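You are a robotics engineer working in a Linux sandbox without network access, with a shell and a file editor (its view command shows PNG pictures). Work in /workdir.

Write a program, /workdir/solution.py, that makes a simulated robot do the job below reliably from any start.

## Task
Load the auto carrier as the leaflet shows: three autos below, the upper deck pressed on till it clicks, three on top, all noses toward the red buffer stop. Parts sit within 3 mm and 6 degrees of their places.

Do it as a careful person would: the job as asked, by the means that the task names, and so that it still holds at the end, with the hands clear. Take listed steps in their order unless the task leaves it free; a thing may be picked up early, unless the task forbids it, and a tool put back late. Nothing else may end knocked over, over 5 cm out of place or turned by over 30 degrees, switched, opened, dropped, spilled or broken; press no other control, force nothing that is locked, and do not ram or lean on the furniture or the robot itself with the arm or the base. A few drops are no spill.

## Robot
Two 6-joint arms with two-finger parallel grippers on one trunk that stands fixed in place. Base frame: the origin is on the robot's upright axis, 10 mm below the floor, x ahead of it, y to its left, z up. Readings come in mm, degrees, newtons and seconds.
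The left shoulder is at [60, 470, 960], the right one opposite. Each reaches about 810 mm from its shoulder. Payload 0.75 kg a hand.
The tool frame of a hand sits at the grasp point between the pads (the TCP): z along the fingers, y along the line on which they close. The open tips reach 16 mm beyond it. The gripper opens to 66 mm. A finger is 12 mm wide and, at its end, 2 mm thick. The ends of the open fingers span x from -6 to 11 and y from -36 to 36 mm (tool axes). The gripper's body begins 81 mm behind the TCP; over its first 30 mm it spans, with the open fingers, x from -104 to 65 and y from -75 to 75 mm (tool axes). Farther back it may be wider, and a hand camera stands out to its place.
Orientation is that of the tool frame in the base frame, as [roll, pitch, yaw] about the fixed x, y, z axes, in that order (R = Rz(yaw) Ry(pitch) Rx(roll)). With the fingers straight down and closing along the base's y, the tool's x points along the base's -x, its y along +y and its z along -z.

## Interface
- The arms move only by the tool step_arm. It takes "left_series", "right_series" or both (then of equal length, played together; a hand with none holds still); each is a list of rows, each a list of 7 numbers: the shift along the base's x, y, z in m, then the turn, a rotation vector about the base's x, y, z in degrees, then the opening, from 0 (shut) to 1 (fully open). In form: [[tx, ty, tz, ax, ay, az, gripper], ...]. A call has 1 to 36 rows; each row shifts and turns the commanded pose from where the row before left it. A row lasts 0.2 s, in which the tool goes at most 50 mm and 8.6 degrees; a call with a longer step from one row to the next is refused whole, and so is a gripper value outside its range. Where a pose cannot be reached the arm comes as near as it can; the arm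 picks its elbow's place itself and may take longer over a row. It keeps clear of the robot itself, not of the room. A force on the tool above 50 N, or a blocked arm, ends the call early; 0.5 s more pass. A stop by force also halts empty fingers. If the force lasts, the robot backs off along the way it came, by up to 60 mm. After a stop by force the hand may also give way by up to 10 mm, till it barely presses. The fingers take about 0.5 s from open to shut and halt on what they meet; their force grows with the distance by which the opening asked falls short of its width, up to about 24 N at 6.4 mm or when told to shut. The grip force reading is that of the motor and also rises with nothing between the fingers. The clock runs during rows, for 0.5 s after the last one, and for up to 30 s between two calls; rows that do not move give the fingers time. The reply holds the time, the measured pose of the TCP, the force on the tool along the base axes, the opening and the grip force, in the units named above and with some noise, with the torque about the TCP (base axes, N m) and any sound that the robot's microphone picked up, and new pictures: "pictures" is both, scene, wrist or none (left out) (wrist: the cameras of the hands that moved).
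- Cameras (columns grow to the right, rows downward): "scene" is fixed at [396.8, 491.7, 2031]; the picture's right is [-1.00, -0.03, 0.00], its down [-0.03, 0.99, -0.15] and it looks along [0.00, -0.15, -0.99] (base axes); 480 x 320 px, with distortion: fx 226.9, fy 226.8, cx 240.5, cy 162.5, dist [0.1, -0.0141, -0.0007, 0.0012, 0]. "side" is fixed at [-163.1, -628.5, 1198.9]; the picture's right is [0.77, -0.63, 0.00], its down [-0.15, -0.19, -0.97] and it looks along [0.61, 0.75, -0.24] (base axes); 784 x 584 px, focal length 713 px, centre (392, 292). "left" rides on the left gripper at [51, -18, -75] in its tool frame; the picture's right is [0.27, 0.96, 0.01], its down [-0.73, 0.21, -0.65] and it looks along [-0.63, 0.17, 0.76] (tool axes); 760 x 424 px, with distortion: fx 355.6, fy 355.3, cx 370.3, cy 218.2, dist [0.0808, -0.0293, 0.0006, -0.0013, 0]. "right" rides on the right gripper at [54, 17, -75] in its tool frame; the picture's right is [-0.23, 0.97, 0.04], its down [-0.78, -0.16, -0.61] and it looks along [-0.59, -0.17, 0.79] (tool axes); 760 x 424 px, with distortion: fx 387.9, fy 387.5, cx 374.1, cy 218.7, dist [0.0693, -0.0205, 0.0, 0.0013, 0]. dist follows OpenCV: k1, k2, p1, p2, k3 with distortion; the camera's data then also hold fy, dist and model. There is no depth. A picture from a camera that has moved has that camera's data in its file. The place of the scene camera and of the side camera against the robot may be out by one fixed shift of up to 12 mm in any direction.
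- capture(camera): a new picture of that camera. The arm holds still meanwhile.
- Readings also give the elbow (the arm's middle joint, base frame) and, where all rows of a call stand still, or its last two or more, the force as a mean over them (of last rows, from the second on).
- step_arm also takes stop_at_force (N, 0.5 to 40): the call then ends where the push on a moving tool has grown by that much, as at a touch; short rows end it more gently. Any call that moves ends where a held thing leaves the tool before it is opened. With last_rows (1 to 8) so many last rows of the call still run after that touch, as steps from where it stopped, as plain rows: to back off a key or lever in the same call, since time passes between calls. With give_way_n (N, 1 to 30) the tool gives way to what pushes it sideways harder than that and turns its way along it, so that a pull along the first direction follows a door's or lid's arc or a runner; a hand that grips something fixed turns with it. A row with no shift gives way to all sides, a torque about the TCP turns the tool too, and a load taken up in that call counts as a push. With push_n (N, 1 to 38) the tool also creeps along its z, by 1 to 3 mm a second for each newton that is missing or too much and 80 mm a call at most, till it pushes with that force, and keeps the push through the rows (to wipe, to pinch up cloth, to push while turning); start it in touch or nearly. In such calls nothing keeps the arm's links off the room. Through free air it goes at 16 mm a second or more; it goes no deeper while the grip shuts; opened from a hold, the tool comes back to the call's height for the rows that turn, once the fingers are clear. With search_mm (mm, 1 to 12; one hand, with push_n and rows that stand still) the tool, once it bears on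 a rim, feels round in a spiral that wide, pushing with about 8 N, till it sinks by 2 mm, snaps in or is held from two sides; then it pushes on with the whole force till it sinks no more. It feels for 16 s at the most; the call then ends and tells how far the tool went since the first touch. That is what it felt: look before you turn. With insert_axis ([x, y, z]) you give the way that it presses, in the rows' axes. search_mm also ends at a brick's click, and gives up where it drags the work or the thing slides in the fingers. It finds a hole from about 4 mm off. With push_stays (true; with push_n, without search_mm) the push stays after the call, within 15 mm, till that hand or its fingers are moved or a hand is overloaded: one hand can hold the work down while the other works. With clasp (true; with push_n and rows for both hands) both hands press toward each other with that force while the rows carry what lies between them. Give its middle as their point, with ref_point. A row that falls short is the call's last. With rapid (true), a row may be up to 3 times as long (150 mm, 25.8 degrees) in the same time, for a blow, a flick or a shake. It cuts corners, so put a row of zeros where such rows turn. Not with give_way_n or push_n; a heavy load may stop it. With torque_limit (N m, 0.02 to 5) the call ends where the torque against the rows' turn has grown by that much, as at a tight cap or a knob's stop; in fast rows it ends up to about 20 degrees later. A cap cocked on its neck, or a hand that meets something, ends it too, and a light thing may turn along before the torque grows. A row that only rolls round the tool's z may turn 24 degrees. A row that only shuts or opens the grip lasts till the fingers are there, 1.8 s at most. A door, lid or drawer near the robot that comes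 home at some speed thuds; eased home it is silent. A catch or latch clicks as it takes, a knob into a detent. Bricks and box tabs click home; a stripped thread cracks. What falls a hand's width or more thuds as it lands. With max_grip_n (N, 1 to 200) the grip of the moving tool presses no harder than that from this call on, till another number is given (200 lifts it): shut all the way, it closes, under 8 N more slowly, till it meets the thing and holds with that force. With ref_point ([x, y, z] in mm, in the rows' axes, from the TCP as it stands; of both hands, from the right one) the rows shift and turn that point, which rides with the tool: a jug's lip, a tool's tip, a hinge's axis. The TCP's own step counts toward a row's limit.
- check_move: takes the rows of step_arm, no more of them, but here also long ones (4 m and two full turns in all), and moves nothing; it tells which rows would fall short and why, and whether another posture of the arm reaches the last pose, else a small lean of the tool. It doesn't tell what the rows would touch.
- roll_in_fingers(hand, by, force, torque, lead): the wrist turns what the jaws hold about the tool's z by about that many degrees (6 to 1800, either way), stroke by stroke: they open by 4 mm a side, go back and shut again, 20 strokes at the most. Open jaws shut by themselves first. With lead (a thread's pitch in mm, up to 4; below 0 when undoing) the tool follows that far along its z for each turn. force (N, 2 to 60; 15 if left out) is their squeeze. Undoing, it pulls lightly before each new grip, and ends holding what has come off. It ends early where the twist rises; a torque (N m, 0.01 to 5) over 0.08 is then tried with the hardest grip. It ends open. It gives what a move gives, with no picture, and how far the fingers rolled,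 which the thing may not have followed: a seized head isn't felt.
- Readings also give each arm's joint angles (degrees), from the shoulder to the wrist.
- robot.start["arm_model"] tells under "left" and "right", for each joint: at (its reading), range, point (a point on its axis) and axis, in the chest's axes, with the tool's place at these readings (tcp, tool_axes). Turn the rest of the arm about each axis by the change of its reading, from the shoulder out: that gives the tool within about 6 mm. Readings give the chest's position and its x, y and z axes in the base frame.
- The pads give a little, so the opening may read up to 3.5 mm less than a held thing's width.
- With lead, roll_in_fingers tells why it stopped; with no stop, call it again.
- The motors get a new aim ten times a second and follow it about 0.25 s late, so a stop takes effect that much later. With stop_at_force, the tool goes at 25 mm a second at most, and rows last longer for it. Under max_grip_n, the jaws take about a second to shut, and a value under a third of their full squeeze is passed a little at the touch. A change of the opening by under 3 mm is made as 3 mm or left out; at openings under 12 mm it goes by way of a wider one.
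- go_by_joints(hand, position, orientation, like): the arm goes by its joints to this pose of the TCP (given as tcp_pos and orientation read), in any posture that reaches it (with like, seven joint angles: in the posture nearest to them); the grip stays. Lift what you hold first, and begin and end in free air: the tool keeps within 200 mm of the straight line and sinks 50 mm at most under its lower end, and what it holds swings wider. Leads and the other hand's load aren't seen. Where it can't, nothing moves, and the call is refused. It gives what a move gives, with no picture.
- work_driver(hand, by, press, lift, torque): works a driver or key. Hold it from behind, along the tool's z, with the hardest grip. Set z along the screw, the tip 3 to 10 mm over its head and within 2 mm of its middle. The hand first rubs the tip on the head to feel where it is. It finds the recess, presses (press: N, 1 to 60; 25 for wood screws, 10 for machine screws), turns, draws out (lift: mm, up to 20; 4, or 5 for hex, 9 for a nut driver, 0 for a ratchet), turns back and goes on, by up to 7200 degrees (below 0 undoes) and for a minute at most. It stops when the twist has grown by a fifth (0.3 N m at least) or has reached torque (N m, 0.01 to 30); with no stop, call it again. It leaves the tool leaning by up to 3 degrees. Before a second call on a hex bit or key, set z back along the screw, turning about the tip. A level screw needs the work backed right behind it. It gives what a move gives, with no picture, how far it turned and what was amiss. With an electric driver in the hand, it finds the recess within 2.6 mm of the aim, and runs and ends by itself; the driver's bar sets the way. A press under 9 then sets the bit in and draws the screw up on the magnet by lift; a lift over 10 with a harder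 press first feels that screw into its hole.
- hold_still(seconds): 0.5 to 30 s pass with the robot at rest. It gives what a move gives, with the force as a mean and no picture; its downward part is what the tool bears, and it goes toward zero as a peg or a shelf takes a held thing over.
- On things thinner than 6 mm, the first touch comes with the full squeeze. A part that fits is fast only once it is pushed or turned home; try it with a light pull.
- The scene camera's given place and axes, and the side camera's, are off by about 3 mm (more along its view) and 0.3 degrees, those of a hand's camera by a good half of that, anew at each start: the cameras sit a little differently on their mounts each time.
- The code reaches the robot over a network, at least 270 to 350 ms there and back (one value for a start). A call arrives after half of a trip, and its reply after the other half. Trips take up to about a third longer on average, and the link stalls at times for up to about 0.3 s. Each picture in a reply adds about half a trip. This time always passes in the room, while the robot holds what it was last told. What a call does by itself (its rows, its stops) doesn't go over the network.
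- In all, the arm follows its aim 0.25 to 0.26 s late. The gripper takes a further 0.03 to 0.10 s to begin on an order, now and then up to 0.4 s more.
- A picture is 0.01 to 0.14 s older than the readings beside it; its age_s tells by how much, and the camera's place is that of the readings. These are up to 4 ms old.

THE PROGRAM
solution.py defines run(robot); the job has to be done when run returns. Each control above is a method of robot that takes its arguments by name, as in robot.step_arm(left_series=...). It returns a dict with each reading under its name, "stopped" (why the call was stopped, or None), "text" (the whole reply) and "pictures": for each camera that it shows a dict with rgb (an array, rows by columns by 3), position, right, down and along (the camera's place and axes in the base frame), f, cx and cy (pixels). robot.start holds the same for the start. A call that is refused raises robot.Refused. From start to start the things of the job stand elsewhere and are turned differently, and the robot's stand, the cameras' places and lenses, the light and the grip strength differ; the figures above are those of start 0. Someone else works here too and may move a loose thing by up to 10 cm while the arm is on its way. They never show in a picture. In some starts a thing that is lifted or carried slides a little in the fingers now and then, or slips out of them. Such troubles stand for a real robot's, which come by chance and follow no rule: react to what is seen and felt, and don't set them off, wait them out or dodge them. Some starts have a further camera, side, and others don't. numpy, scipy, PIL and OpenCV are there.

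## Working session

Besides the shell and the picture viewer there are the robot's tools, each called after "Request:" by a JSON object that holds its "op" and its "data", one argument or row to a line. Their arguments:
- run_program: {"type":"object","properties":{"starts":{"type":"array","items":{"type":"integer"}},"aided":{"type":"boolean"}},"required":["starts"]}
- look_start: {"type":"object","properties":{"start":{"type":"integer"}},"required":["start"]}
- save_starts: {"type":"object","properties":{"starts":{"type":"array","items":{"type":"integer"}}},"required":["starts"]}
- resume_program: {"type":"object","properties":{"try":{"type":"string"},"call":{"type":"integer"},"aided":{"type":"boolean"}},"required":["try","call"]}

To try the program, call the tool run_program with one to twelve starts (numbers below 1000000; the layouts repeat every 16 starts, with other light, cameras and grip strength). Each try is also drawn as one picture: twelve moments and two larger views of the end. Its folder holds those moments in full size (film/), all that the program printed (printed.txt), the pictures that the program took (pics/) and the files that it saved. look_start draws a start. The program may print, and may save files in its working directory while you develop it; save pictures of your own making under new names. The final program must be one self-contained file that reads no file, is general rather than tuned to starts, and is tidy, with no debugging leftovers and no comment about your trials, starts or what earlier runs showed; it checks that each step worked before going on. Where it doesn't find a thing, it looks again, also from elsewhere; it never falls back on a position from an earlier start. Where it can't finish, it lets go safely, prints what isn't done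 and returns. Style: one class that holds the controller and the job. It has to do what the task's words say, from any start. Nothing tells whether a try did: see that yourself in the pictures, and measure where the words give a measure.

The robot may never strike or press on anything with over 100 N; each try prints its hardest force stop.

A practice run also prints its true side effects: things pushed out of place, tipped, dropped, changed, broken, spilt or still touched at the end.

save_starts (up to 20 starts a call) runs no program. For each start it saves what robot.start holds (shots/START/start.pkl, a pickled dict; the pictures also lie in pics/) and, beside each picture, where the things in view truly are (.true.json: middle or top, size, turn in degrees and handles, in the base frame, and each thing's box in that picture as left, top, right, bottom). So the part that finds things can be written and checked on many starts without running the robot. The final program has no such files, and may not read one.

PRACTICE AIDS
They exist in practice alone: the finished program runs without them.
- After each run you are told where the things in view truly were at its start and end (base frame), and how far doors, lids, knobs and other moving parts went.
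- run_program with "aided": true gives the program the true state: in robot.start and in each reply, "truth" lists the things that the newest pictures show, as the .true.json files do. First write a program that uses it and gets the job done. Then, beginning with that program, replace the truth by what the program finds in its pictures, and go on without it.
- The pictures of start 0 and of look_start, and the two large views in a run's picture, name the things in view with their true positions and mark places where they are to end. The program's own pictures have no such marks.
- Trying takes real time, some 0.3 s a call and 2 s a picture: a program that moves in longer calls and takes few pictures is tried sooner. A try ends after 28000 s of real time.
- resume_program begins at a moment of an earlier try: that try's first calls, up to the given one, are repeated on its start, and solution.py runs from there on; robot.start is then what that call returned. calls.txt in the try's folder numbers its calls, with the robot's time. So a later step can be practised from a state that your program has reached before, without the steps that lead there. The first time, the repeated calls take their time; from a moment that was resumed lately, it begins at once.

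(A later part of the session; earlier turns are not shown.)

```bash
cd /workdir && sed -n 255,575p dev/job.py
```

```text
        if found is None or found.score < 0.25:
            return None
        self.enter(view, name, found)
        return view.pose @ scaled(found.pose, self.scale)

    def put(self, name, T, doubt=(100,) * 6):
        """Note that a part has come to a new pose, give or take a doubt along and about the base's axes."""
        grounded = self.ground is None or abs(T[2, 3] - self.rest_height(name)) < 8 and tilt(T) < 4
        self.things[name] = Record(name=name, pose=T, anchor=T, doubt=np.array(doubt), sightings=[], grounded=grounded)
        self.last_seen[name] = T.copy()
        for rider, U in self.riders(name, T).items():
            self.put(rider, U, NUDGED)

    def enter(self, view, name, found):
        """Add a fit to the sightings of a part. If it does not agree with them, the part has moved."""
        wobble = inv(axes(found.pose)) @ lever(found.pose[:3, 3]) * np.repeat([0.3, 0.2], 3)
        spread = (12 if name == "carrier" else 3) * inv(found.info + 1e-3 * np.eye(6)) + wobble @ wobble.T
        sighting = Record(arm=view.arm, joints=view.joints, eye=view.pose[:3, 3], pose=found.pose,
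                          weight=np.linalg.cholesky(inv(spread)).T, misfit=0.0)
        T = view.pose @ scaled(found.pose, self.scale)
        if name not in self.things or np.abs(gap(self.things[name].pose, T)).max() > (60 if self.ground is None else 8):
            self.put(name, T)
        thing = self.things[name]
        if not thing.sightings:
            self.stays.append(thing)
        thing.sightings.append(sighting)
        self.adjust()
        view.pose = true_camera(view.arm, view.joints)[0]
        if sighting.misfit > 12: note("  misfit", name, sighting.misfit)  #DEV
        if sighting.misfit > 40 and len(thing.sightings) > 1 and found.shown > 0.5 * (name not in AUTOS):
            thing.sightings.pop()
            self.put(name, T)
            self.enter(view, name, found)

    def adjust(self):
        """Refine the arms' errors, the parts' size, the table's height and all poses from all sightings."""
        size = 26 + 6 * len(self.stays)
        for sweep in range(8):
            H, g = np.zeros((size, size)), np.zeros(size)

            def add(index, J, residual, trust=1.0):
                H[np.ix_(index, index)] += trust * J.T @ J
                g[index] -= trust * J.T @ residual

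            add([24, 25], np.diag([1 / 0.06, 1 / 20]), [(self.scale - 1) / 0.06, (self.table - 800) / 20])
            for k, arm in enumerate(self.arms):
                at_work = forward(arm, np.array([35, 35, 70, 0, 75, 0]))[1][:3] / 8
                J = np.vstack([np.eye(6) / 3, at_work])
                add(12 * k + np.arange(6), J, J @ arm.offsets)
                J = np.diag(1 / np.array([1.5, 1.5, 2.0, 0.2, 0.2, 0.2]))
                add(12 * k + np.arange(6, 12), J, J @ arm.mount_error)
            for k, stay in enumerate(self.stays):
                own = 26 + 6 * k + np.arange(6)
                add(own, np.diag(1 / stay.doubt), gap(stay.anchor, stay.pose) / stay.doubt)
                if stay.grounded:
                    slant = np.degrees([-stay.pose[1, 2], stay.pose[0, 2]]) / 0.7
                    add(own[3:5], np.eye(2) / 0.7, slant, 1 / (1 + slant @ slant / 4))
                    above = (stay.pose[2, 3] - self.rest_height(stay.name)) / 2
                    add([own[2], 25], np.array([[0.5, -0.5]]), [above], 1 / (1 + above ** 2 / 4))
                for seen in stay.sightings:
                    camera, tool, J = true_camera(seen.arm, seen.joints)
                    T = camera @ scaled(seen.pose, self.scale)
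                    ray = T[:3, 3] - camera[:3, 3]
                    weight = seen.weight @ axes(T).T
                    J = np.c_[lever(T[:3, 3] - tool[:3, 3]) @ J, lever(ray) @ axes(camera),
                              np.r_[ray / self.scale, 0, 0, 0], -np.eye(6)]
                    residual = weight @ gap(stay.pose, T)
                    seen.misfit = residual @ residual if sweep else seen.misfit
                    add(np.r_[12 * (seen.arm is self.right) + np.arange(12), 24, own], weight @ J, residual,
                        1 / (1 + seen.misfit / 12))
            step = np.linalg.solve(H, g)
            for arm, change in zip(self.arms, step[:24].reshape(2, 2, 6)):
                arm.offsets += change[0]
                arm.mount_error += change[1]
            self.scale += step[24]
            self.table += step[25]
            for stay, change in zip(self.stays, step[26:].reshape(-1, 6)):
                stay.pose = moved(stay.pose, change)
            if sweep and np.abs(step).max() < 0.1:
                break
        self.sd = np.sqrt(np.diag(inv(H)))  #DEV

    def look(self, arm, point, away, taken, yaws=range(0, 360, 30), leans=(5, 25)):
        """A picture of a point from this far away, from a side unlike those of the pictures taken."""
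        self.park(arm.other)
        ray = ((22, -2.5 * arm.mount[1, 3], TIP) if arm.held else (12, 0, TIP)) - arm.mount[:3, 3]
        aim = arm.mount[:3, 3] + away * ray / norm(ray)
        choices = []
        for yaw, lean in product(yaws, leans):
            T = hand_pose(point, yaw, lean)
            T = shift(*point - apply(T, aim)) @ T
            within = raised(arm, T, 0)
            joints = posture(arm, within, 3)
            if joints is not None and self.room(bulk("hand", OPEN), within, arm.held) > 25:
                alike = sum(np.exp(-(norm(gap(view.pose, within @ arm.mount)[3:]) / 60) ** 2) for view in taken)
                choices.append((np.abs(joints - arm.joints).max() / 150 + 3 * alike + norm(gap(T, within)) / 60, within))
        if not choices:
            raise RuntimeError(f"the {arm.hand} camera cannot be brought over {np.round(point)}")
        goal = min(choices, key=lambda choice: choice[0])[1]
        self.open_wide(arm)
        self.travel(arm, goal)
        taken.append(self.snap(arm))
        return taken[-1]

    def open_wide(self, arm):
        """Lift the fingers clear of the parts, and have them open on their next move."""
        T = self.tool(arm)
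        if arm.held:
            return
        if arm.opening < OPEN and self.room(bulk("hand", OPEN), T, None) < 10:
            self.drive(arm, raised(arm, T, tips(T)[2] + 30))
        arm.opening = OPEN

    def locate(self, name):
        """A part's pose. If it is not known, look for it where it was, and then all over the table."""
        views, last = [], self.last_seen[name]
        for x, y in [last[:2, 3]] * 3 + [(440, -250), (440, 0), (440, 250)]:
            if name not in self.things:
                self.last_seen[name] = shift(x, y, last[2, 3]) @ scaled(last, 0)
                arm = self.left if y > 40 or self.left.held else self.right
                self.sight(self.look(arm, self.last_seen[name][:3, 3], 270, views), name, 220)
        if name not in self.things:
            self.last_seen[name] = last
            raise RuntimeError(f"the {title(name)} is not to be seen")
        return self.things[name].pose

    # --------------------------------------------------------- surveying

    def read_leaflet(self):
        """The autos in the leaflet's order: below and then on top, each from the rear to the buffer stop."""
        arm, costs = self.left, np.zeros((6, 6))
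        orders = np.array(list(permutations(range(6))))
        self.drive(arm, raised(arm, self.tool(arm), 1100))
        for goal in LEAFLET_VIEWS:
            self.drive(arm, goal)
            view = self.snap(arm)
            H = find_page(view)
            if H is None:
                continue
            self.page = Record(joints=view.joints, pose=page_pose(view, H)[0])
            for bay, cost in drawn_autos(view, H):
                costs[bay] += cost
            totals = costs[range(6), orders].sum(1)
            best, second = np.argsort(totals)[:2]
            note("leaflet", orders[best], totals[best], totals[second])  #DEV
            if totals[second] - totals[best] > 18:
                self.fence_leaflet()
                return [list(AUTOS)[k] for k in orders[best]]
        raise RuntimeError("the leaflet cannot be read")

    def fence_leaflet(self):
        """Keep the hands out of a margin around the leaflet, which stands on the table like a tent."""
        camera = true_camera(self.left, self.page.joints)[0]
        foot = apply(camera @ self.page.pose, (PAGE[0] / 2, PAGE[1], 0))
        size = np.clip((self.table - camera[2, 3]) / (foot[2] - camera[2, 3]), 0.95, 1.05)
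        page = camera @ scaled(self.page.pose, size)
        ridge = apply(page, (size * PAGE[0] / 2, 0, 0))
        depth, height = size * PAGE[1] * np.sin(np.radians([PAGE_LEAN, 90 - PAGE_LEAN]))
        profile = [(-18, 15), (18, 15), (55, -height), (-depth - 25, -height)]
        tent = [(side * (size * PAGE[0] / 2 + 15), y, z) for side in (1, -1) for y, z in profile]
        self.fixtures["leaflet"] = shape([("white", tent)]), pose(ridge, (0, 0, heading(page)))

    def survey(self, arm, names, centre):
        """Find these parts, and look at them from enough sides to learn the arm's errors."""
        views = []
        for count in range(10):
            known = [self.things[name].pose[:3, 3] for name in names if name in self.things]
            middle = np.mean(known, 0) if known else np.append(centre, self.rest_height(names[0]))
            view = self.look(arm, middle, 290 if len(known) == len(names) else 350, views)
            for name in names:
                self.last_seen.setdefault(name, np.eye(4))[:3, 3] = (*middle[:2], self.rest_height(name))
                self.sight(view, name, 260)
            self.fence_leaflet()
            note("survey", arm.offsets, arm.mount_error, self.scale, self.table)  #DEV
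            if count >= 3 and all(name in self.things and len(self.things[name].sightings) > (len(names) == 1) + 1
                                  for name in names):
                return views
        missing = [title(name) for name in names if name not in self.things]
        if missing:
            raise RuntimeError("not to be seen: " + ", ".join(missing))
        return views

    def buffer_redness(self, views, T):
        """How red the pictures are where the buffer stop would be with the carrier at pose T."""
        beam = np.array([(131.3, y, 1.4) for y in range(-12, 13, 2)])
        values = []
        for view in views:
            pixels = project(view, apply(self.in_view(view, T), beam))[None]
            values += list(tone(sample(view.smooth, pixels))[sample(view.clear, pixels) > 0, 0])
        note("redness", len(values), np.mean(values or [0.0]))  #DEV
        return np.mean(values + [0.65] * 3)

    def survey_table(self):
        """Find all parts, then fit them afresh in all pictures with what has been learnt of the arms."""
        views = self.survey(self.left, ["carrier"], (460, 250)) + self.survey(self.right, ["deck", *AUTOS], (450, -110))
        for view in views:
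            view.pose = true_camera(view.arm, view.joints)[0]
        carrier = self.things["carrier"]
        carrier.pose = max((carrier.pose, carrier.pose @ turn(z=180)), key=lambda T: self.buffer_redness(views, T))
        self.put("carrier", carrier.pose)
        for view, name in product(views, self.things):
            wanted = name == "carrier" or view.arm is self.left
            if wanted and showing(view, BODIES[name], self.in_view(view, self.things[name].pose)) > 0.6:
                self.sight(view, name)
        self.stays = [stay for stay in self.stays if stay is not carrier]
        self.adjust()
        self.fence_leaflet()
        self.ground = ConvexHull(np.vstack([apply(thing.pose, self.bulk(name).spots)[:, :2]
                                            for name, thing in self.things.items()])).equations
        self.fixtures["clutter"] = CLUTTER, facing(self.things["deck"].pose, turn(z=90))

    # ---------------------------------------------------------- planning

    def width(self, name):
        return np.ptp(self.bulk(name).spots[:, 1])

    def grips(self, name, offsets=None, leans=range(-25, 36, 5)):
        """Ways to hold a part, as jobs that lead nowhere yet. A grip is the tool's pose in the part's frame."""
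        height, pitch = (5, 8) if name in AUTOS else (11, 18)
        return [Record(cost=((lean - 10) / 20) ** 2 + (offset / pitch) ** 2 * (not offsets) + 0.3 * (flip == 0) + 2 * (margin < 10),
                       grip=hand_pose((offset, 0, height * self.scale + abs(lean) / 10), flip, lean),
                       opening=round(self.width(name)) + margin, poses=[])
                for flip, lean, offset, margin in product((180, 0), leans, offsets or pitch * np.arange(-2, 3), (13, 7))]

    def stance(self, arm, name, job, T, limit):
        """A job continued to the part's pose T with the best roll about its length, or None.

        Where the part is taken, the hand alone is rolled; later the part rolls with it.
        """
        rolls = np.array([0, 2, -2, 4, -4, 8, -8, 12, -12, 16, -16, 20, -20])
        wrist = apply(job.grip, (0, 0, -WRIST))
        wrists = apply(T, Rotation.from_euler("x", rolls[:, None], degrees=True).apply(wrist))
        reach = norm(wrists + (0, 0, 30) - arm.points[1])
        costs = job.cost + (rolls / (3 if job.poses else 5)) ** 2 + (np.maximum(reach - 520, 0) / 45) ** 2
        hand, pivot, best = bulk("hand", job.opening), shift(z=1.6 * tips(job.grip)[2]), None
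        for cost, roll in sorted(zip(costs[reach < REACH - 4], rolls[reach < REACH - 4])):
            if cost >= limit:
                break
            grip = shift(z=abs(roll) / 10) @ pivot @ turn(x=roll) @ inv(pivot) @ job.grip
            if posture(arm, T @ grip, 3) is None or arm.other.held and self.apart(arm, hand, T @ grip) < 20:
                continue
            cost += max(3 - self.room(hand, T @ grip, name), 0) ** 2
            if cost < limit:
                limit, best = cost, Record(cost=cost, grip=job.grip if job.poses else grip, opening=job.opening,
                                           poses=job.poses + [T], roll=roll)
        return best

    def plan(self, arm, name, jobs, poses, limit=60, span=0):
        """These jobs, each continued to one of these poses: the best one, and then those within a span of it."""
        plans = []
        for job, T in product(sorted(jobs, key=lambda job: job.cost), poses):
            if job.cost < limit and (job := self.stance(arm, name, job, T, limit)):
                plans.append(job)
                limit = min(limit, job.cost + span)
        return sorted((job for job in plans if job.cost <= limit), key=lambda job: job.cost)

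    def takes(self, arm, name, grips=None):
        """The ways in which an arm can take a part where it is, or the one in which it holds it."""
        source = self.things[name].pose
        if arm.held:
            return [Record(cost=0, grip=inv(arm.hold), opening=round(self.width(name)) + 7, poses=[source])]
        return self.plan(arm, name, grips or self.grips(name), [source], span=8)

    def free_spots(self, arm, name):
        """Spots for an auto between the arms, as (cost, place, heading): the even and central ones first."""
        middle = np.array([400, -10, self.table + 3])
        view = self.look(arm, middle, 330, [])
        for other in self.things.keys() & AUTOS.keys() - self.loaded.keys() - {arm.held}:
            self.sight(view, other, 130 * (other == name))
        grid, pixels = plan_view(view, middle, 200, 2)
        tones = cv2.GaussianBlur(tone(sample(view.smooth, pixels)) * STRESS, (0, 0), 1.5)
        rough = norm(cv2.morphologyEx(tones, cv2.MORPH_GRADIENT, np.ones((3, 3))))
        rough[sample(view.clear, pixels) == 0] = 0.3
        rough[(grid[..., :2] @ self.ground[:, :2].T + self.ground[:, 2]).max(-1) > 20] = 9
        self.rough = rough  #DEV
        spots = []
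        for yaw in range(0, 180, 30):
            footprint = np.zeros((41, 41), np.uint8)
            cv2.fillConvexPoly(footprint, np.int32(cv2.boxPoints(((20, 20), (34, 22), yaw)).round()), 1)
            costs = 25 * cv2.dilate(rough, footprint)[::6, ::6] + (norm(grid[::6, ::6] - middle) / 150) ** 2
            spots += [(cost, place, yaw) for cost, place in zip(costs.flat, grid[::6, ::6].reshape(-1, 3))]
        return sorted(spots, key=lambda spot: spot[0])

    def plan_relay(self, arm, name, target):
        """How an arm can put an auto on a spot from which the left one can load it."""
        spots = self.free_spots(arm, name)
        takes, gives = self.takes(arm, name), self.plan(self.left, name, self.grips(name), [target], span=5)
        best, limit, tried = [], 80, []
        for cost, place, yaw in spots:
            if not (takes and gives) or cost > min(limit, 30) or len(tried) > (15 if best else 80):
                break
            spot = pose(place, (0, 0, yaw))
            if any(norm(gap(spot, T)) < 28 for T in tried) or self.room(self.bulk(name), spot, name) < 16:
                continue
            tried.append(spot)
            for T in (spot, spot @ turn(z=180)):
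                for second in self.plan(self.left, name, gives, [T], gives[0].cost + 4):
                    extra = cost + 2 * second.cost
                    for first in self.plan(arm, name, takes, [T], limit - extra):
                        best, limit = [first], first.cost + extra
                        note("  relay", len(tried), T[:2, 3], heading(T), cost, second.cost, first.cost)  #DEV
        return best

    def plan_handover(self):
        """How the right arm can take the deck by one end and hold it out to the left one."""
        source = self.things["deck"].pose
        end = -np.sign(source[1, 0])
        grips = [job for job in self.grips("deck", [70 * end], range(-35, 36, 5)) if -end * job.grip[0, 2] > 0.3]
        takes = self.takes(self.right, "deck", grips)
        for height in (45, 60, 80):
            spots = [pose((x, y, self.table + height), (0, 0, -90 * end)) for x in (400, 440) for y in (0, 30)]
            spots = [spot for spot in spots if self.room(self.bulk("deck"), spot, "deck") > 18]
            if jobs := self.plan(self.right, "deck", takes, spots):
                return jobs
        return []

    # ---------------------------------------------------------- handling

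    def pick(self, arm, name, job):
        """Take hold of a part as planned, looking at it again on the way down."""
        note("pick", arm.hand, name, job.cost, "roll", np.degrees(job.grip[2, 1]), job.roll, tips(job.grip), "lean", np.degrees(np.arcsin(job.grip[2, 0])), job.opening)  #DEV
```

```bash
cd /workdir && cat dev/geom.py dev/vision.py
```

```text
from functools import cache
from itertools import permutations, product
from types import SimpleNamespace as Record

import cv2
import numpy as np
from scipy.spatial import ConvexHull
from scipy.spatial.transform import Rotation

# ---- BEGIN
# ----------------------------------------------------------------- poses

def pose(place=(0, 0, 0), turn=(0, 0, 0)):
    """The 4x4 pose with this place and this rotation vector (degrees)."""
    T = np.eye(4)
    T[:3, :3] = cv2.Rodrigues(np.radians(np.array(turn, float)))[0]
    T[:3, 3] = place
    return T


def shift(x=0.0, y=0.0, z=0.0):
    return pose(place=(x, y, z))


def turn(x=0.0, y=0.0, z=0.0):
    return pose(turn=(x, y, z))


def inv(T):
    return np.linalg.inv(T)


def apply(T, points):
    return np.asarray(points, float) @ T[:3, :3].T + T[:3, 3]


def twist(T):
    """A pose as six numbers: its place and its rotation vector."""
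    return np.append(T[:3, 3], np.degrees(cv2.Rodrigues(T[:3, :3])[0]))


def gap(A, B):
    """The shift and the turn, both in base axes, that lead from pose A to pose B."""
    return np.append(B[:3, 3] - A[:3, 3], np.degrees(cv2.Rodrigues(B[:3, :3] @ A[:3, :3].T)[0]))


def moved(T, step):
    """The pose T after a shift and a turn that are given in base axes."""
    return pose(T[:3, 3] + step[:3], step[3:]) @ scaled(T, 0)


def scaled(T, factor):
    """The same pose with its place in other units."""
    T = T.copy()
    T[:3, 3] *= factor
    return T


def slid(T, eye, height):
    """The pose T, shifted along the line of sight from an eye to this height."""
    ray = eye - T[:3, 3]
    return shift(*ray * (height - T[2, 3]) / ray[2]) @ T


def lever(reach):
    """The 6x6 matrix that carries a small shift and turn over to a point this far away."""
    x, y, z = np.radians(reach)
    A = np.eye(6)
    A[:3, 3:] = [[0, z, -y], [-z, 0, x], [y, -x, 0]]
    return A


def axes(T):
    """The 6x6 matrix that turns a shift and turn from a pose's own axes into the outer ones."""
    A = np.zeros((6, 6))
    A[:3, :3] = A[3:, 3:] = T[:3, :3]
    return A


def heading(T):
    return np.degrees(np.arctan2(T[1, 0], T[0, 0]))


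def facing(T, like):
    """The pose T, turned end for end if that brings its heading nearer to another's."""
    return T if T[:3, 0] @ like[:3, 0] > 0 else T @ turn(z=180)


def tilt(T):
    return np.degrees(np.arccos(np.clip(T[2, 2], -1, 1)))


def norm(v):
    return np.linalg.norm(v, axis=-1)
from geom import *
# ---- BEGIN
# ---------------------------------------------------------------- shapes

PAINT = {
    "red": (140, 30, 22), "orange": (180, 90, 22), "yellow": (180, 142, 26),
    "teal": (32, 98, 90), "blue": (32, 54, 115), "white": (180, 172, 156),
    "glass": (26, 29, 30), "tyre": (20, 18, 16), "load bed": (98, 66, 36),
    "chock": (145, 112, 28), "floor": (84, 75, 64), "sill": (140, 133, 123),
    "oxide": (72, 28, 20), "buffer": (110, 21, 16), "plinth": (50, 30, 20),
}


def slab(x, y, half_length, half_width, bottom, top):
    """The corners of an upright box."""
    return [(x + a * half_length, y + b * half_width, z) for a in (1, -1) for b in (1, -1) for z in (bottom, top)]


def across(*points):
    """These corners together with their mirror images on the other flank."""
    return [(x, side * y, z) for x, y, z in points for side in (1, -1)]


def shape(solids):
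    """A body made of convex solids, each given as (paint, corners)."""
    planes, first, spots, ways = [], [], [], []
    for _, corners in solids:
        hull = ConvexHull(corners)
        first.append(len(planes))
        planes.extend(np.unique(hull.equations.round(5), axis=0))
        for i, k in np.ndindex(hull.neighbors.shape):
            j = hull.neighbors[i, k]
            if i < j and hull.equations[i, :3] @ hull.equations[j, :3] < 0.999:
                a, b = hull.points[np.delete(hull.simplices[i], k)]
                length = norm(b - a)
                count = int(min(length / 1.4, 4 * np.sqrt(length)))
                spots += [a + (b - a) * (n + 0.5) / count for n in range(count)]
                ways += [(b - a) / length] * count
    return Record(solids=[np.array(c, float) for _, c in solids],
                  paints=np.array([list(PAINT).index(p) for p, _ in solids]),
                  planes=np.array(planes), first=np.array(first),
                  spots=np.array(spots), ways=np.array(ways))


def cast(body, eye, rays):
    """For each ray from the eye: where it meets the body (in ray lengths) and on which paint."""
    room = -(body.planes[:, :3] @ eye + body.planes[:, 3]).astype(np.float32)
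    slope = body.planes[:, :3].astype(np.float32) @ rays.T.astype(np.float32)
    reach = room[:, None] / (slope + 1e-12)
    depth, paint = np.full(len(rays), np.inf), np.full(len(rays), -1)
    for a, b, colour in zip(body.first, [*body.first[1:], None], body.paints):
        enter = np.where(slope[a:b] < 0, reach[a:b], -np.inf).max(0)
        leave = np.where(slope[a:b] < 0, np.inf, reach[a:b]).min(0)
        hit = (enter < leave) & (enter < depth) & (enter > 0)
        depth[hit], paint[hit] = enter[hit], colour
    return depth, paint


# -------------------------------------------------------------- pictures

def tone(rgb):
    """Colours as two hue axes and a damped brightness, so that shade changes them little."""
    rgb = np.asarray(rgb, np.float32)
    light = norm(rgb)[..., None] + 25
    hues = np.float32([[1.3, -1.3, 0], [0.55, 0.55, -1.1]])
    return np.concatenate([np.log(rgb + light / 5 + 8) @ hues.T, 0.33 * np.log(light)], -1)


TONES = tone(list(PAINT.values()))
STRESS = np.float32([1, 1, 1.7])


def likeness(tones, paint):
    """How much these tones look like a paint, from 0 to 1. Strong and dark hues vary the most."""
    aim = TONES[paint]
    spread = 0.13 + 0.2 * norm(aim[:2]) + max(1.6 - aim[2], 0)
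    return np.exp(-0.5 * np.square((tones - aim) / np.float32([spread, spread, 0.14])).sum(-1))


def develop(picture):
    """A picture freed of lens distortion, with its lens matrix."""
    K = np.array([[picture["f"], 0, picture["cx"] - 0.5],
                  [0, picture.get("fy", picture["f"]), picture["cy"] - 0.5], [0, 0, 1]])
    rgb = np.asarray(picture["rgb"], np.float32)
    size = rgb.shape[1::-1]
    lens = np.array(picture.get("dist", np.zeros(5)), float)
    u, v = cv2.initUndistortRectifyMap(K, lens, None, K, size, cv2.CV_32F)
    rgb = cv2.remap(rgb, u, v, cv2.INTER_LINEAR, borderMode=cv2.BORDER_REPLICATE)
    clear = (u > 1) & (v > 1) & (u < size[0] - 2) & (v < size[1] - 2)
    return Record(rgb=rgb, smooth=cv2.GaussianBlur(rgb, (3, 3), 0.7), K=K, clear=clear.astype(np.uint8))


def project(view, points):
    """Pixels of points that are given in the camera's frame."""
    p = points @ view.K.T
    return p[..., :2] / np.maximum(p[..., 2:], 1.0)


def sample(image, pixels):
    """The image's values at these pixels (rows by columns by 2); zero outside it."""
    return cv2.remap(image, pixels.astype(np.float32), None, cv2.INTER_LINEAR)


def outline(view, body, T, margin=0):
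    """The mask of the pixels that a body covers."""
    mask = np.zeros(view.clear.shape, np.uint8)
    for corners in body.solids:
        pixels = np.clip(project(view, apply(T, corners)), -2e4, 2e4)
        cv2.fillConvexPoly(mask, cv2.convexHull(pixels.round().astype(np.int32)), 1)
    return cv2.dilate(mask, np.ones((2 * margin + 1,) * 2, np.uint8))


def showing(view, body, T):
    """What part of a body lies in the picture and is not hidden by the fingers."""
    return sample(view.clear, project(view, apply(T, body.spots))[None]).mean()


def visible_edges(view, body, T, clear):
    """The body's edge points at which one paint meets another, or the background, in this view."""
    spots = apply(T, body.spots)
    keep = (spots[:, 2] > 10) & (sample(clear, project(view, spots)[None])[0] > 0)
    spots, ways = body.spots[keep], body.ways[keep]
    eye = inv(T)[:3, 3]
    rays = spots - eye
    aside = np.cross(rays, ways)
    facing = norm(aside) / norm(rays)
    aside *= (0.6 / view.K[0, 0] / np.maximum(facing, 1e-6))[:, None]
    depth, paint = cast(body, eye, np.r_[rays - aside, rays + aside])
    depth, paint = depth.reshape(2, -1), paint.reshape(2, -1)
    behind = (1 - depth.min(0)) * norm(rays)
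    good = (paint[0] != paint[1]) & (np.abs(behind) < 2.0) & (facing > 0.25)
    return Record(spots=spots[good], ways=ways[good], paints=paint[:, good], index=np.flatnonzero(keep)[good])


def edge_matches(view, edges, T, clear, reach):
    """Across each edge point: where the picture has edges, and how well their colours suit it."""
    spots = apply(T, edges.spots)
    pixels = project(view, spots)
    along = project(view, apply(T, edges.spots + edges.ways)) - pixels
    weight = np.minimum(norm(along) / 2, 1)
    along /= norm(along)[:, None]
    normal = np.c_[-along[:, 1], along[:, 0]]
    steps = np.arange(-reach - 2, reach + 2.1, 0.5)
    lines = pixels[:, None] + steps[:, None] * normal[:, None]
    rgb = sum(sample(view.rgb, lines + k * along[:, None]) for k in (-1.2, 0, 1.2)) / 3
    seen = sample(clear, lines) > 0
    slope = norm(rgb[:, 4:] + rgb[:, 3:-1] - rgb[:, 1:-3] - rgb[:, :-4])
    low, mid, high = slope[:, 1:-3], slope[:, 2:-2], slope[:, 3:-1]
    peak = (mid > low) & (mid >= high) & (mid > 10) & seen[:, :-8] & seen[:, 8:]
    offset = steps[4:-4] + 0.25 * (high - low) / np.maximum(2 * mid - low - high, 1e-3) * peak
    tones = tone(rgb)
    known = edges.paints >= 0
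    apart = norm(tones - TONES[edges.paints][:, :, None])
    both = known.all(0)
    apart = np.where(both[:, None], apart, np.minimum(apart, 1.0) * known[:, :, None])
    contrast = np.where(both, norm(TONES[edges.paints[0]] - TONES[edges.paints[1]]), 0.25)
    side = (apart[0] - apart[1]) / contrast[:, None]
    sharp = mid / np.maximum(cv2.dilate(slope, np.ones((1, 9)))[:, 2:-2], 1)
    suit = np.clip(side[:, 8:] - side[:, :-8], 0, 1) * peak * sharp
    pull = normal @ view.K[:2, :2] / spots[:, 2:]
    pull = np.c_[pull, -(pull * spots[:, :2]).sum(1) / spots[:, 2]] @ T[:3, :3]
    jacobian = np.c_[pull, np.radians(np.cross(edges.spots, pull))]
    return Record(offset=offset, suit=suit, weight=weight, jacobian=jacobian, pixels=pixels, normal=normal)


def fit(view, body, guess, doubt, clear, reaches=(10, 5, 3), start=None):
    """Lay a body's edges on the picture's, near a guessed pose in the camera's frame.

    doubt gives how far off the guess may be, along and about the body's axes. The result has
    the pose, the share of the visible edges that were met, and the information on the pose.
    """
    T = guess if start is None else start
    prior = np.diag(1 / np.square(doubt, dtype=float))
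    for reach in reaches:
        edges = visible_edges(view, body, T, clear)
        if len(edges.spots) < 12:
            return Record(pose=T, share=0.0, count=0, info=np.zeros((6, 6)))
        match = edge_matches(view, edges, T, clear, reach)
        J, drift, step = match.jacobian, twist(inv(guess) @ T), np.zeros(6)
        for width in np.geomspace(reach / 2, max(reach / 6, 0.6), 8):
            miss = match.offset - (J @ step)[:, None]
            votes = match.suit ** 2 * np.exp(-0.5 * (miss / width) ** 2)
            total = votes.sum(1)
            aim = (votes * match.offset).sum(1) / (total + 1e-9)
            weight = match.weight * total / (total + 0.15) / (1 + width ** 2)
            info = J.T @ (J * weight[:, None])
            step = np.linalg.solve(info + prior, J.T @ (weight * aim) - prior @ drift)
        T = T @ pose(step[:3], step[3:])
    miss = match.offset - (J @ step)[:, None]
    met = (np.minimum(2 * match.suit, 1) * np.exp(-0.5 * miss ** 2)).max(1)
    return Record(pose=T, share=np.average(met, weights=match.weight), count=met @ match.weight, info=info,
                  dbg=(edges, match, aim, weight, step, met))


def rays_through(view, T, columns, rows):
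    """The eye and the rays through these pixels, in the frame of a body at pose T."""
    return inv(T)[:3, 3], np.c_[columns, rows, np.ones(len(rows))] @ inv(view.K).T @ T[:3, :3]


def agreement(view, body, T, clear):
    """How well the picture has the body's paints where they belong, from 0 to 1."""
    rows, columns = np.nonzero(outline(view, body, T) & clear)
    if len(rows) < 50:
        return 0.0
    some = np.random.default_rng(0).integers(len(rows), size=600)
    paints = cast(body, *rays_through(view, T, columns[some], rows[some]))[1]
    tones, paints = tone(view.smooth[rows[some], columns[some]])[paints >= 0], paints[paints >= 0]
    if not len(paints):
        return 0.0
    tones -= np.clip(np.median(tones - TONES[paints], 0), (-0.06, -0.12, -0.25), (0.06, 0.12, 0.1))
    kinds, counts = np.unique(paints, return_counts=True)
    likes = np.array([likeness(tones[paints == paint], paint).mean() for paint in kinds])
    return np.prod((likes + 0.02) ** (counts / counts.sum()))


def plan_view(view, centre, radius, cell):
    """A square grid of points in a level plane, and their pixels."""
    steps = np.arange(-radius, radius, cell)
    grid = centre + np.stack(np.meshgrid(steps, steps, [0]), -1)[:, :, 0]
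    return grid, project(view, apply(inv(view.pose), grid))


def likely_poses(view, body, centre, radius, scale, count, side=0):
    """The poses around a centre at which the picture's paints and edges lie most as a body's do.

    The body stands upright, or lies rolled over by the angle side.
    """
    half = np.abs(body.spots).max(0)
    cell, pitch = (1.8, 12) if half[0] < 60 else (3.0, 3)
    size = 2 * int(norm(half) / cell) + 3
    steps = (np.arange(2 * size) - size + 0.5) * cell / 2
    x, y = np.meshgrid(steps, steps)
    lying = turn(x=side)
    lying[2, 3] = -apply(lying, body.spots)[:, 2].min() * (side != 0)
    near = np.abs(y) < norm(half[1:])
    depth, paints = cast(body, apply(inv(lying), (0, 0, 1e4)),
                         np.c_[x[near], y[near], np.full(near.sum(), -1e4)] @ lying[:3, :3])
    top = scale * 1e4 * (1 - np.percentile(depth[paints >= 0], 30))
    grid, pixels = plan_view(view, centre + (0, 0, top), radius, scale * cell / 2)
    tones, seen = tone(sample(view.smooth, pixels)), cv2.erode(sample(view.clear, pixels), np.ones((3, 3)))
    kinds, counts = np.unique(paints[paints >= 0], return_counts=True)
    stencils = np.zeros((*x.shape, len(kinds)), np.float32)
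    stencils[near] = paints[:, None] == kinds
    likes = np.dstack([likeness(tones, paint) - 0.25 for paint in kinds])
    layers = cv2.split(halved(np.dstack([likes, grain(tones * STRESS * 14)]) * seen[..., None]))
    yaws, scores = np.arange(0, 360, pitch), []
    for yaw in yaws:
        turned = cv2.warpAffine(stencils, cv2.getRotationMatrix2D((size - 0.5,) * 2, -float(yaw), 1), x.shape)
        lines = grain(3 * turned)
        pattern = halved(np.dstack([turned / np.sqrt(counts) / np.sqrt(counts).sum(),
                                    0.4 * lines / np.square(lines).sum()]))
        scores.append(sum(cv2.filter2D(layer, -1, part, borderType=cv2.BORDER_CONSTANT)
                          for layer, part in zip(layers, cv2.split(pattern))))
    score, best, places = np.max(scores, 0), np.argmax(scores, 0), halved(grid) - (0, 0, top)
    poses, least = [], max(0.5 * score.max(), 0.05)
    while len(poses) < count and score.max() > least:
        at = np.unravel_index(score.argmax(), score.shape)
        poses.append(pose(places[at], (0, 0, yaws[best[at]])) @ scaled(lying, scale))
        score[norm(places - places[at]) < 15] = 0
    return poses


def grain(image):
    """Where an image has edges, the cosine and sine of twice their direction."""
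    x, y = cv2.Sobel(image, -1, 1, 0) / 4, cv2.Sobel(image, -1, 0, 1) / 4
    field = np.dstack([(x * x - y * y).sum(2), 2 * (x * y).sum(2)]) / (1 + (x * x + y * y).sum(2, keepdims=True))
    return cv2.GaussianBlur(field, (0, 0), 0.8)


def halved(image):
    return cv2.resize(image, None, fx=0.5, fy=0.5, interpolation=cv2.INTER_AREA)
```

```bash
cd /workdir && cat dev/models.py dev/arms.py; cat tools/n.sh tools/keep.py exp/all.py
```

```text
from vision import *
# ---- BEGIN
# ------------------------------------------- the parts, at nominal size

AUTOS = {"red": "coupe", "white": "coupe", "teal": "wagon", "orange": "wagon",
         "yellow": "pickup", "blue": "van"}
BAYS = (-72, 0, 72)
DECK_FLOOR = 22.5


def title(name):
    return f"{name} {AUTOS[name]}" if name in AUTOS else name


def bay_solids(z):
    """The chocks and rails of three bays on a floor at this height."""
    solids = []
    for x in BAYS:
        for side in (1, -1):
            chock = [(19.4, 0), (21.4, 2.3), (23.9, 2.3), (23.9, 0)]
            rail = [(11.4, 0), (12.8, 3.8), (13.0, 0)]
            solids += [("chock", across(*[(x + side * a, 11.4, z + h) for a, h in chock])),
                       ("chock", [(x + end * 21.6, side * y, z + h) for end in (1, -1) for y, h in rail])]
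    return solids


def carrier_solids():
    """The carrier on its plinth: origin in the middle of its floor, x toward the buffer stop."""
    solids = [("oxide", slab(0, 0, 118.1, 18.3, -2.7, -0.7)), ("floor", slab(0, 0, 117.1, 17.0, -1, 0)),
              ("plinth", slab(0, 0, 150, 34.8, -32.0, -19.1)), ("buffer", slab(131.3, 0, 1.7, 14.0, -6.8, 1.4))]
    for side in (1, -1):
        strut = [(131.0, 2.6), (133.0, 2.6), (145.5, -13.2), (133.0, -13.2)]
        solids.append(("buffer", [(x, side * y, z) for y in (7.4, 10.1) for x, z in strut]))
        solids += [("oxide", slab(end * 108, side * 14.4, 3.4, 3.4, 0, 4.2)) for end in (1, -1)]
    return solids + bay_solids(0)


def deck_solids():
    """The upper deck: origin under its middle, level with its feet."""
    solids = [("floor", slab(0, 0, 113.9, 15.5, DECK_FLOOR - 1, DECK_FLOOR))]
    for side in (1, -1):
        solids.append(("sill", slab(0, side * 16.3, 113.9, 0.8, 16.9, 26.0)))
        solids += [("sill", slab(x, side * 14.4, 1.4, 1.4, 0.0, 20)) for x in (-108, -36, 36, 108)]
    return solids + bay_solids(DECK_FLOOR)


def auto_solids(paint):
    """An auto: origin on the ground between its wheels, x toward its nose."""
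    kind = AUTOS[paint]
    back, roof_back, roof_front, front = {
        "coupe": (-24.6, -9.6, 3.9, 9.0), "wagon": (-26.7, -24.6, 5.8, 11.0),
        "pickup": (-4.6, -4.1, 6.9, 11.0), "van": (-27.2, -25.8, 6.2, 11.0)}[kind]
    flank, belt, roof = 10.7, 9.7, 8.7
    low, waist, top = 3.1, 11.3, 16.1

    def section(x, height):
        return (x, flank, low), (x, flank, 8.0), (x, belt, height)

    def window(corners, inward):
        return "glass", [np.add(c, np.multiply(inward, k / 10)) for c in corners for k in (-1, 1)]

    nose = [(27.8, 8.2, 4.0), (27.8, 8.2, 10.6), *section(25.6, 10.8), *section(11, waist)]
    solids = [(paint, across((back, belt, waist), (roof_back, roof, top),
                             (roof_front, roof, top), (front, belt, waist))),
              window(across((front, belt - 1, waist), (roof_front, roof - 1, top)), (-1, 0, -1))]
    if kind != "van":
        solids.append(window(across((back, belt - 1, waist), (roof_back, roof - 1, top)), (1, 0, -1)))
    if kind == "wagon":
        solids.append(("white", slab(-9.4, 0, 15.2, 8.9, top - 1 / 4, top + 1 / 4)))
    if kind == "pickup":
        solids += [(paint, across(*nose, *section(back, waist))), ("load bed", slab(-15.5, 0, 11, 9.2, 4, 7.4)),
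                   (paint, slab(-27.1, 0, 0.7, 9.6, low, 11.0))]
        solids += [(paint, slab(-15.5, side * 9.9, 11, 0.7, low, 11.0)) for side in (1, -1)]
    else:
        solids.append((paint, across(*nose, *section(-26.8, waist), (-28.0, 9.0, low), (-28.0, 9.0, 10.0))))
    foot, head = (-2.0, -2.0) if kind == "van" else (back + 1.5, roof_back + 1.0)
    pane = [(foot, belt, waist), (head, roof, top), (roof_front - 1, roof, top), (front - 1, belt, waist)]
    rim = np.radians(np.arange(15, 360, 30))
    for side in (1, -1):
        solids.append(window([(x, side * y, z) for x, y, z in pane], (0, -side, 0)))
        for axle in (17, -17):
            for colour, radius, out in (("tyre", 4.1, 1), ("white", 2.8, 2)):
                solids.append((colour, [(axle + radius * np.cos(a), side * y, 4.3 + radius * np.sin(a))
                                        for a in rim for y in (7 + out, flank + out / 10)]))
    return solids


BODIES = {"carrier": shape(carrier_solids()), "deck": shape(deck_solids()),
          **{name: shape(auto_solids(name)) for name in AUTOS}}
from leaflet import *
# ---- BEGIN
# ------------------------------------------------------------------ arms

JOINTS = [0, 1, 3, 4, 5, 6]
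OPEN = 66.0
TIP = 16.0
WRIST = 200.0
REACH = 588.0
FINGER = [[(6, 0, 16), (6, 3, 16), (24, 1, -42), (24, 7, -40), (10, 18, -25), (19, 38, -48)],
          [(24, 1, -42), (24, 7, -40), (19, 38, -48), (12, 1, -81), (15, 14, -81)]]
GRIPPER = [across((25, 75, -81), (-25, 75, -81), (40, 75, -130), (-40, 75, -130), (45, 45, -240), (-45, 45, -240)),
           across((66, 42, -61), (70, 42, -90), (25, 42, -70), (45, 42, -130)),
           across((-106, 24, -102), (-60, 24, -93), (-106, 24, -140), (-30, 24, -140))]


def fingers(opening):
    """Both fingers in the tool's frame."""
    return Record(solids=[np.array([(a * x, side * (opening / 2 + y), z) for x, y, z in part for a in (1, -1)])
                          for side in (1, -1) for part in FINGER])


@cache
def bulk(name, size):
    """The room that a part of this scale takes up, or a hand with this opening."""
    if name == "hand":
        blocks = GRIPPER + fingers(size).solids
    elif name == "carrier":
        blocks = size * np.array([slab(0, 0, 150, 35, -33, -19), slab(0, 0, 135, 18.3, -19, 0)])
    else:
        x, y, z = size * np.abs(BODIES[name].spots).max(0)
        blocks = [slab(0, 0, x, y, 0, min(z, size * DECK_FLOOR))]
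    return shape([("tyre", block) for block in blocks])


def distance(one, A, other, B):
    """About how far apart two bodies are at these poses; below zero where they overlap."""
    def outside(points, body):
        return np.maximum.reduceat(points @ body.planes[:, :3].T + body.planes[:, 3], body.first, axis=1).min()

    T = inv(B) @ A
    return min(outside(apply(T, one.spots[::3]), other), outside(apply(inv(T), other.spots[::3]), one))


def tips(T):
    return apply(T, (0, 0, TIP))


def hand_pose(place, yaw=0.0, lean=0.0, roll=0.0):
    """The tool's pose with its fingertips here. Leaning turns the camera toward straight down."""
    return pose(place, (0, 0, yaw)) @ turn(x=roll) @ turn(y=180 + lean) @ shift(z=-TIP)


def read_pose(reply, hand):
    T = shift(*reply[hand + "_tcp_pos"])
    T[:3, :3] = Rotation.from_euler("xyz", reply[hand + "_orientation"], degrees=True).as_matrix()
    return T


def frame(place, directions):
    """The pose with this place and, nearly, these three axes."""
    return pose(place, Rotation.from_matrix(np.transpose(directions)).as_rotvec(degrees=True))


def camera_pose(picture):
    return frame(picture["position"], [picture["right"], picture["down"], picture["along"]])


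def new_arm(hand, start):
    """An arm's geometry and state.

    offsets and mount_error tell how the true joints and the true camera differ from their
    readings. play holds what lies between a command and the readings that it leads to: a fixed
    shift, a fixed turn, each joint's sag and each joint's dead band.
    """
    model = start["arm_model"][hand]
    chest = frame(start["chest position"], start["chest axes"])
    points = apply(chest, model["point"])[JOINTS]
    directions = np.array(model["axis"])[JOINTS] @ chest[:3, :3].T
    directions /= norm(directions)[:, None]
    screws = np.zeros((6, 4, 4))
    screws[:, :3, :3] = np.cross(np.eye(3), directions[:, None])
    screws[:, :3, 3] = np.cross(points, directions)
    home = np.array(model["at"])[JOINTS]
    tool = read_pose(start, hand)
    return Record(hand=hand, points=points, directions=directions, screws=screws, home=home,
                  limits=np.array(model["range"])[JOINTS], tool=chest @ frame(model["tcp"], model["tool_axes"]),
                  mount=inv(tool) @ camera_pose(start["pictures"][hand]),
                  offsets=np.zeros(6), mount_error=np.zeros(6), joints=home, command=tool,
                  play=np.r_[0, 0, 8, np.zeros(9), 0.22, 0.7, 0.3, 0.2, 0.08, 0.25],
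                  play_doubt=np.diag(np.square([4, 4, 5, 1, 1, 1, 0.1, 1, 0.7, 0.2, 0.3, 0.2,
                                                0.08, 0.2, 0.1, 0.08, 0.04, 0.08])),
                  opening=OPEN, width=start[hand + "_gripper_width"], held=None, hold=None, parked=False)


def forward(arm, joints):
    """The tool's pose at these joint angles, and its shift and turn for a degree of each joint."""
    angles = np.radians(joints - arm.home)[:, None, None]
    chain = np.eye(4) + np.sin(angles) * arm.screws + (1 - np.cos(angles)) * arm.screws @ arm.screws
    for i in range(1, 6):
        chain[i] = chain[i - 1] @ chain[i]
    T = chain[5] @ arm.tool
    directions = np.einsum("nij,nj->ni", chain[:, :3, :3], arm.directions)
    points = np.einsum("nij,nj->ni", chain[:, :3, :3], arm.points) + chain[:, :3, 3]
    return T, np.hstack([np.radians(np.cross(directions, T[:3, 3] - points)), directions]).T


def backward(arm, T, joints):
    """The joint angles, near the given ones, that bring the tool nearest to a pose."""
    for _ in range(25):
        now, J = forward(arm, joints)
        step = np.linalg.solve(J.T @ J + 1e-3 * np.eye(6), J.T @ gap(now, T))
        size = np.abs(step).max()
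        joints = joints + step * 20 / max(size, 20)
        if size < 0.02:
            break
    return joints


def stretch(arm, T):
    """How far the wrist is from the shoulder."""
    return norm(apply(T, (0, 0, -WRIST)) - arm.points[1])


def raised(arm, T, height):
    """The pose T with the fingertips at least this high, drawn toward the shoulder as far as it must be."""
    T = shift(z=max(height - tips(T)[2], 0)) @ T
    x, y, z = apply(T, (0, 0, -WRIST)) - arm.points[1]
    excess = max(1 - np.sqrt(max(REACH ** 2 - z ** 2, 0)) / np.hypot(x, y), 0)
    return shift(-excess * x, -excess * y) @ T


def posture(arm, T, margin=0):
    """The joint angles for a pose, with the elbow up and the wrist bent down; None if there are none."""
    if not 250 < stretch(arm, T) < REACH + 10 - 3 * margin:
        return None
    x, y, _ = apply(T, (0, 0, -WRIST)) - arm.points[1]
    swing = np.degrees(np.arctan2(y, x)) * arm.directions[0, 2]
    joints = backward(arm, T, np.array([swing, 25, 75, 0, 80, (swing + heading(T)) % 360 - 180]))
    joints = (joints + 180) % 360 - 180
    inside = np.all((joints > arm.limits[:, 0] + 2 + margin) & (joints < arm.limits[:, 1] - 2 - margin))
    bent = joints[4] > 10 + 3 * margin and abs(joints[3]) < 90 - 3 * margin
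    if inside and bent and norm(gap(forward(arm, joints)[0], T)) < 0.1:
        return joints
    return None


def between(arm, first, last, pace):
    """Joint angles along the tool's straight way from one posture to another, without the first."""
    a, b = forward(arm, first)[0][:3, 3], forward(arm, last)[0][:3, 3]
    count = 1 + int(max(norm(b - a) / pace, np.abs(last - first).max() / 7))
    way = []
    for part in np.arange(1, count) / count:
        joints = first + part * (last - first)
        T = forward(arm, joints)[0]
        T[:3, 3] = a + part * (b - a)
        way.append(backward(arm, T, joints) if stretch(arm, T) < REACH + 10 else joints)
    return way + [last]


def command_for(arm, joints, sense):
    """The command after which the joints rest at these readings, if each comes from this side."""
    T = forward(arm, joints - arm.play[6:12] + sense * arm.play[12:])[0]
    return shift(*-arm.play[:3]) @ T @ turn(*-arm.play[3:6])


def learn_play(arm, sense, travel):
    """A Kalman step on an arm's play, from where the last command has left the joints."""
    T, J = forward(arm, arm.joints)
    back = inv(J)
    surprise = back @ gap(arm.command, command_for(arm, arm.joints, sense))
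    H = np.hstack([back[:, :3], back[:, 3:] @ T[:3, :3], np.eye(6), -np.diag(sense)])
    noise = np.diag(np.square([0.08, 0.12, 0.1, 0.14, 0.2, 0.1]) + (1 - np.abs(sense)) * arm.play[12:] ** 2)
    P = arm.play_doubt
    P[6:12, 6:12] += np.diag(np.square([0.05, 0.25, 0.25, 0.1, 0.1, 0.05])) * min(travel / 30 + 0.02, 2)
    if surprise @ np.linalg.solve(H @ P @ H.T + noise, surprise) > 60:
        P[:6, :6] += np.diag(np.square([10, 10, 10, 2, 2, 2]))
    gain = P @ H.T @ inv(H @ P @ H.T + noise)
    arm.play = arm.play + gain @ surprise
    arm.play_doubt = P - gain @ H @ P


def true_camera(arm, joints):
    """The hand camera's true pose at these joint readings, with the tool's pose and Jacobian."""
    tool, J = forward(arm, joints + arm.offsets)
    return tool @ arm.mount @ pose(arm.mount_error[:3], arm.mount_error[3:]), tool, J
#!/bin/bash
# n.sh run from to [grep -v pattern]
awk -v a=$2 -v b=$3 '$1>=a && $1<=b' /workdir/runs/$1/notes.txt | grep -Ev "${4:-^$}" | sed 's/  */ /g' | cut -c1-150
# keep.py RUN [upto]: replay and cache the views with their fits
import sys; sys.path.insert(0,'/workdir/tools')
from replay import *
def views_of(run,upto=9999):
    f=f'/tmp/views_{run}.pkl'
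    if not os.path.exists(f):
        S,j,views,L=replay('runs/'+run,upto)
        pickle.dump({v.call:Record(rgb=v.rgb.astype(np.uint8),K=v.K,clear=v.clear,pose=v.pose,fits=v.fits) for v in views},open(f,'wb'))
    return pickle.load(open(f,'rb'))
def print(*a):
    note('PRINT', *a)
    if not str(a[0]).startswith('Setback'): __import__('builtins').print(*a)
def main(robot):
    TAP.job = j = AutoLoader(robot)
    j.work()
```

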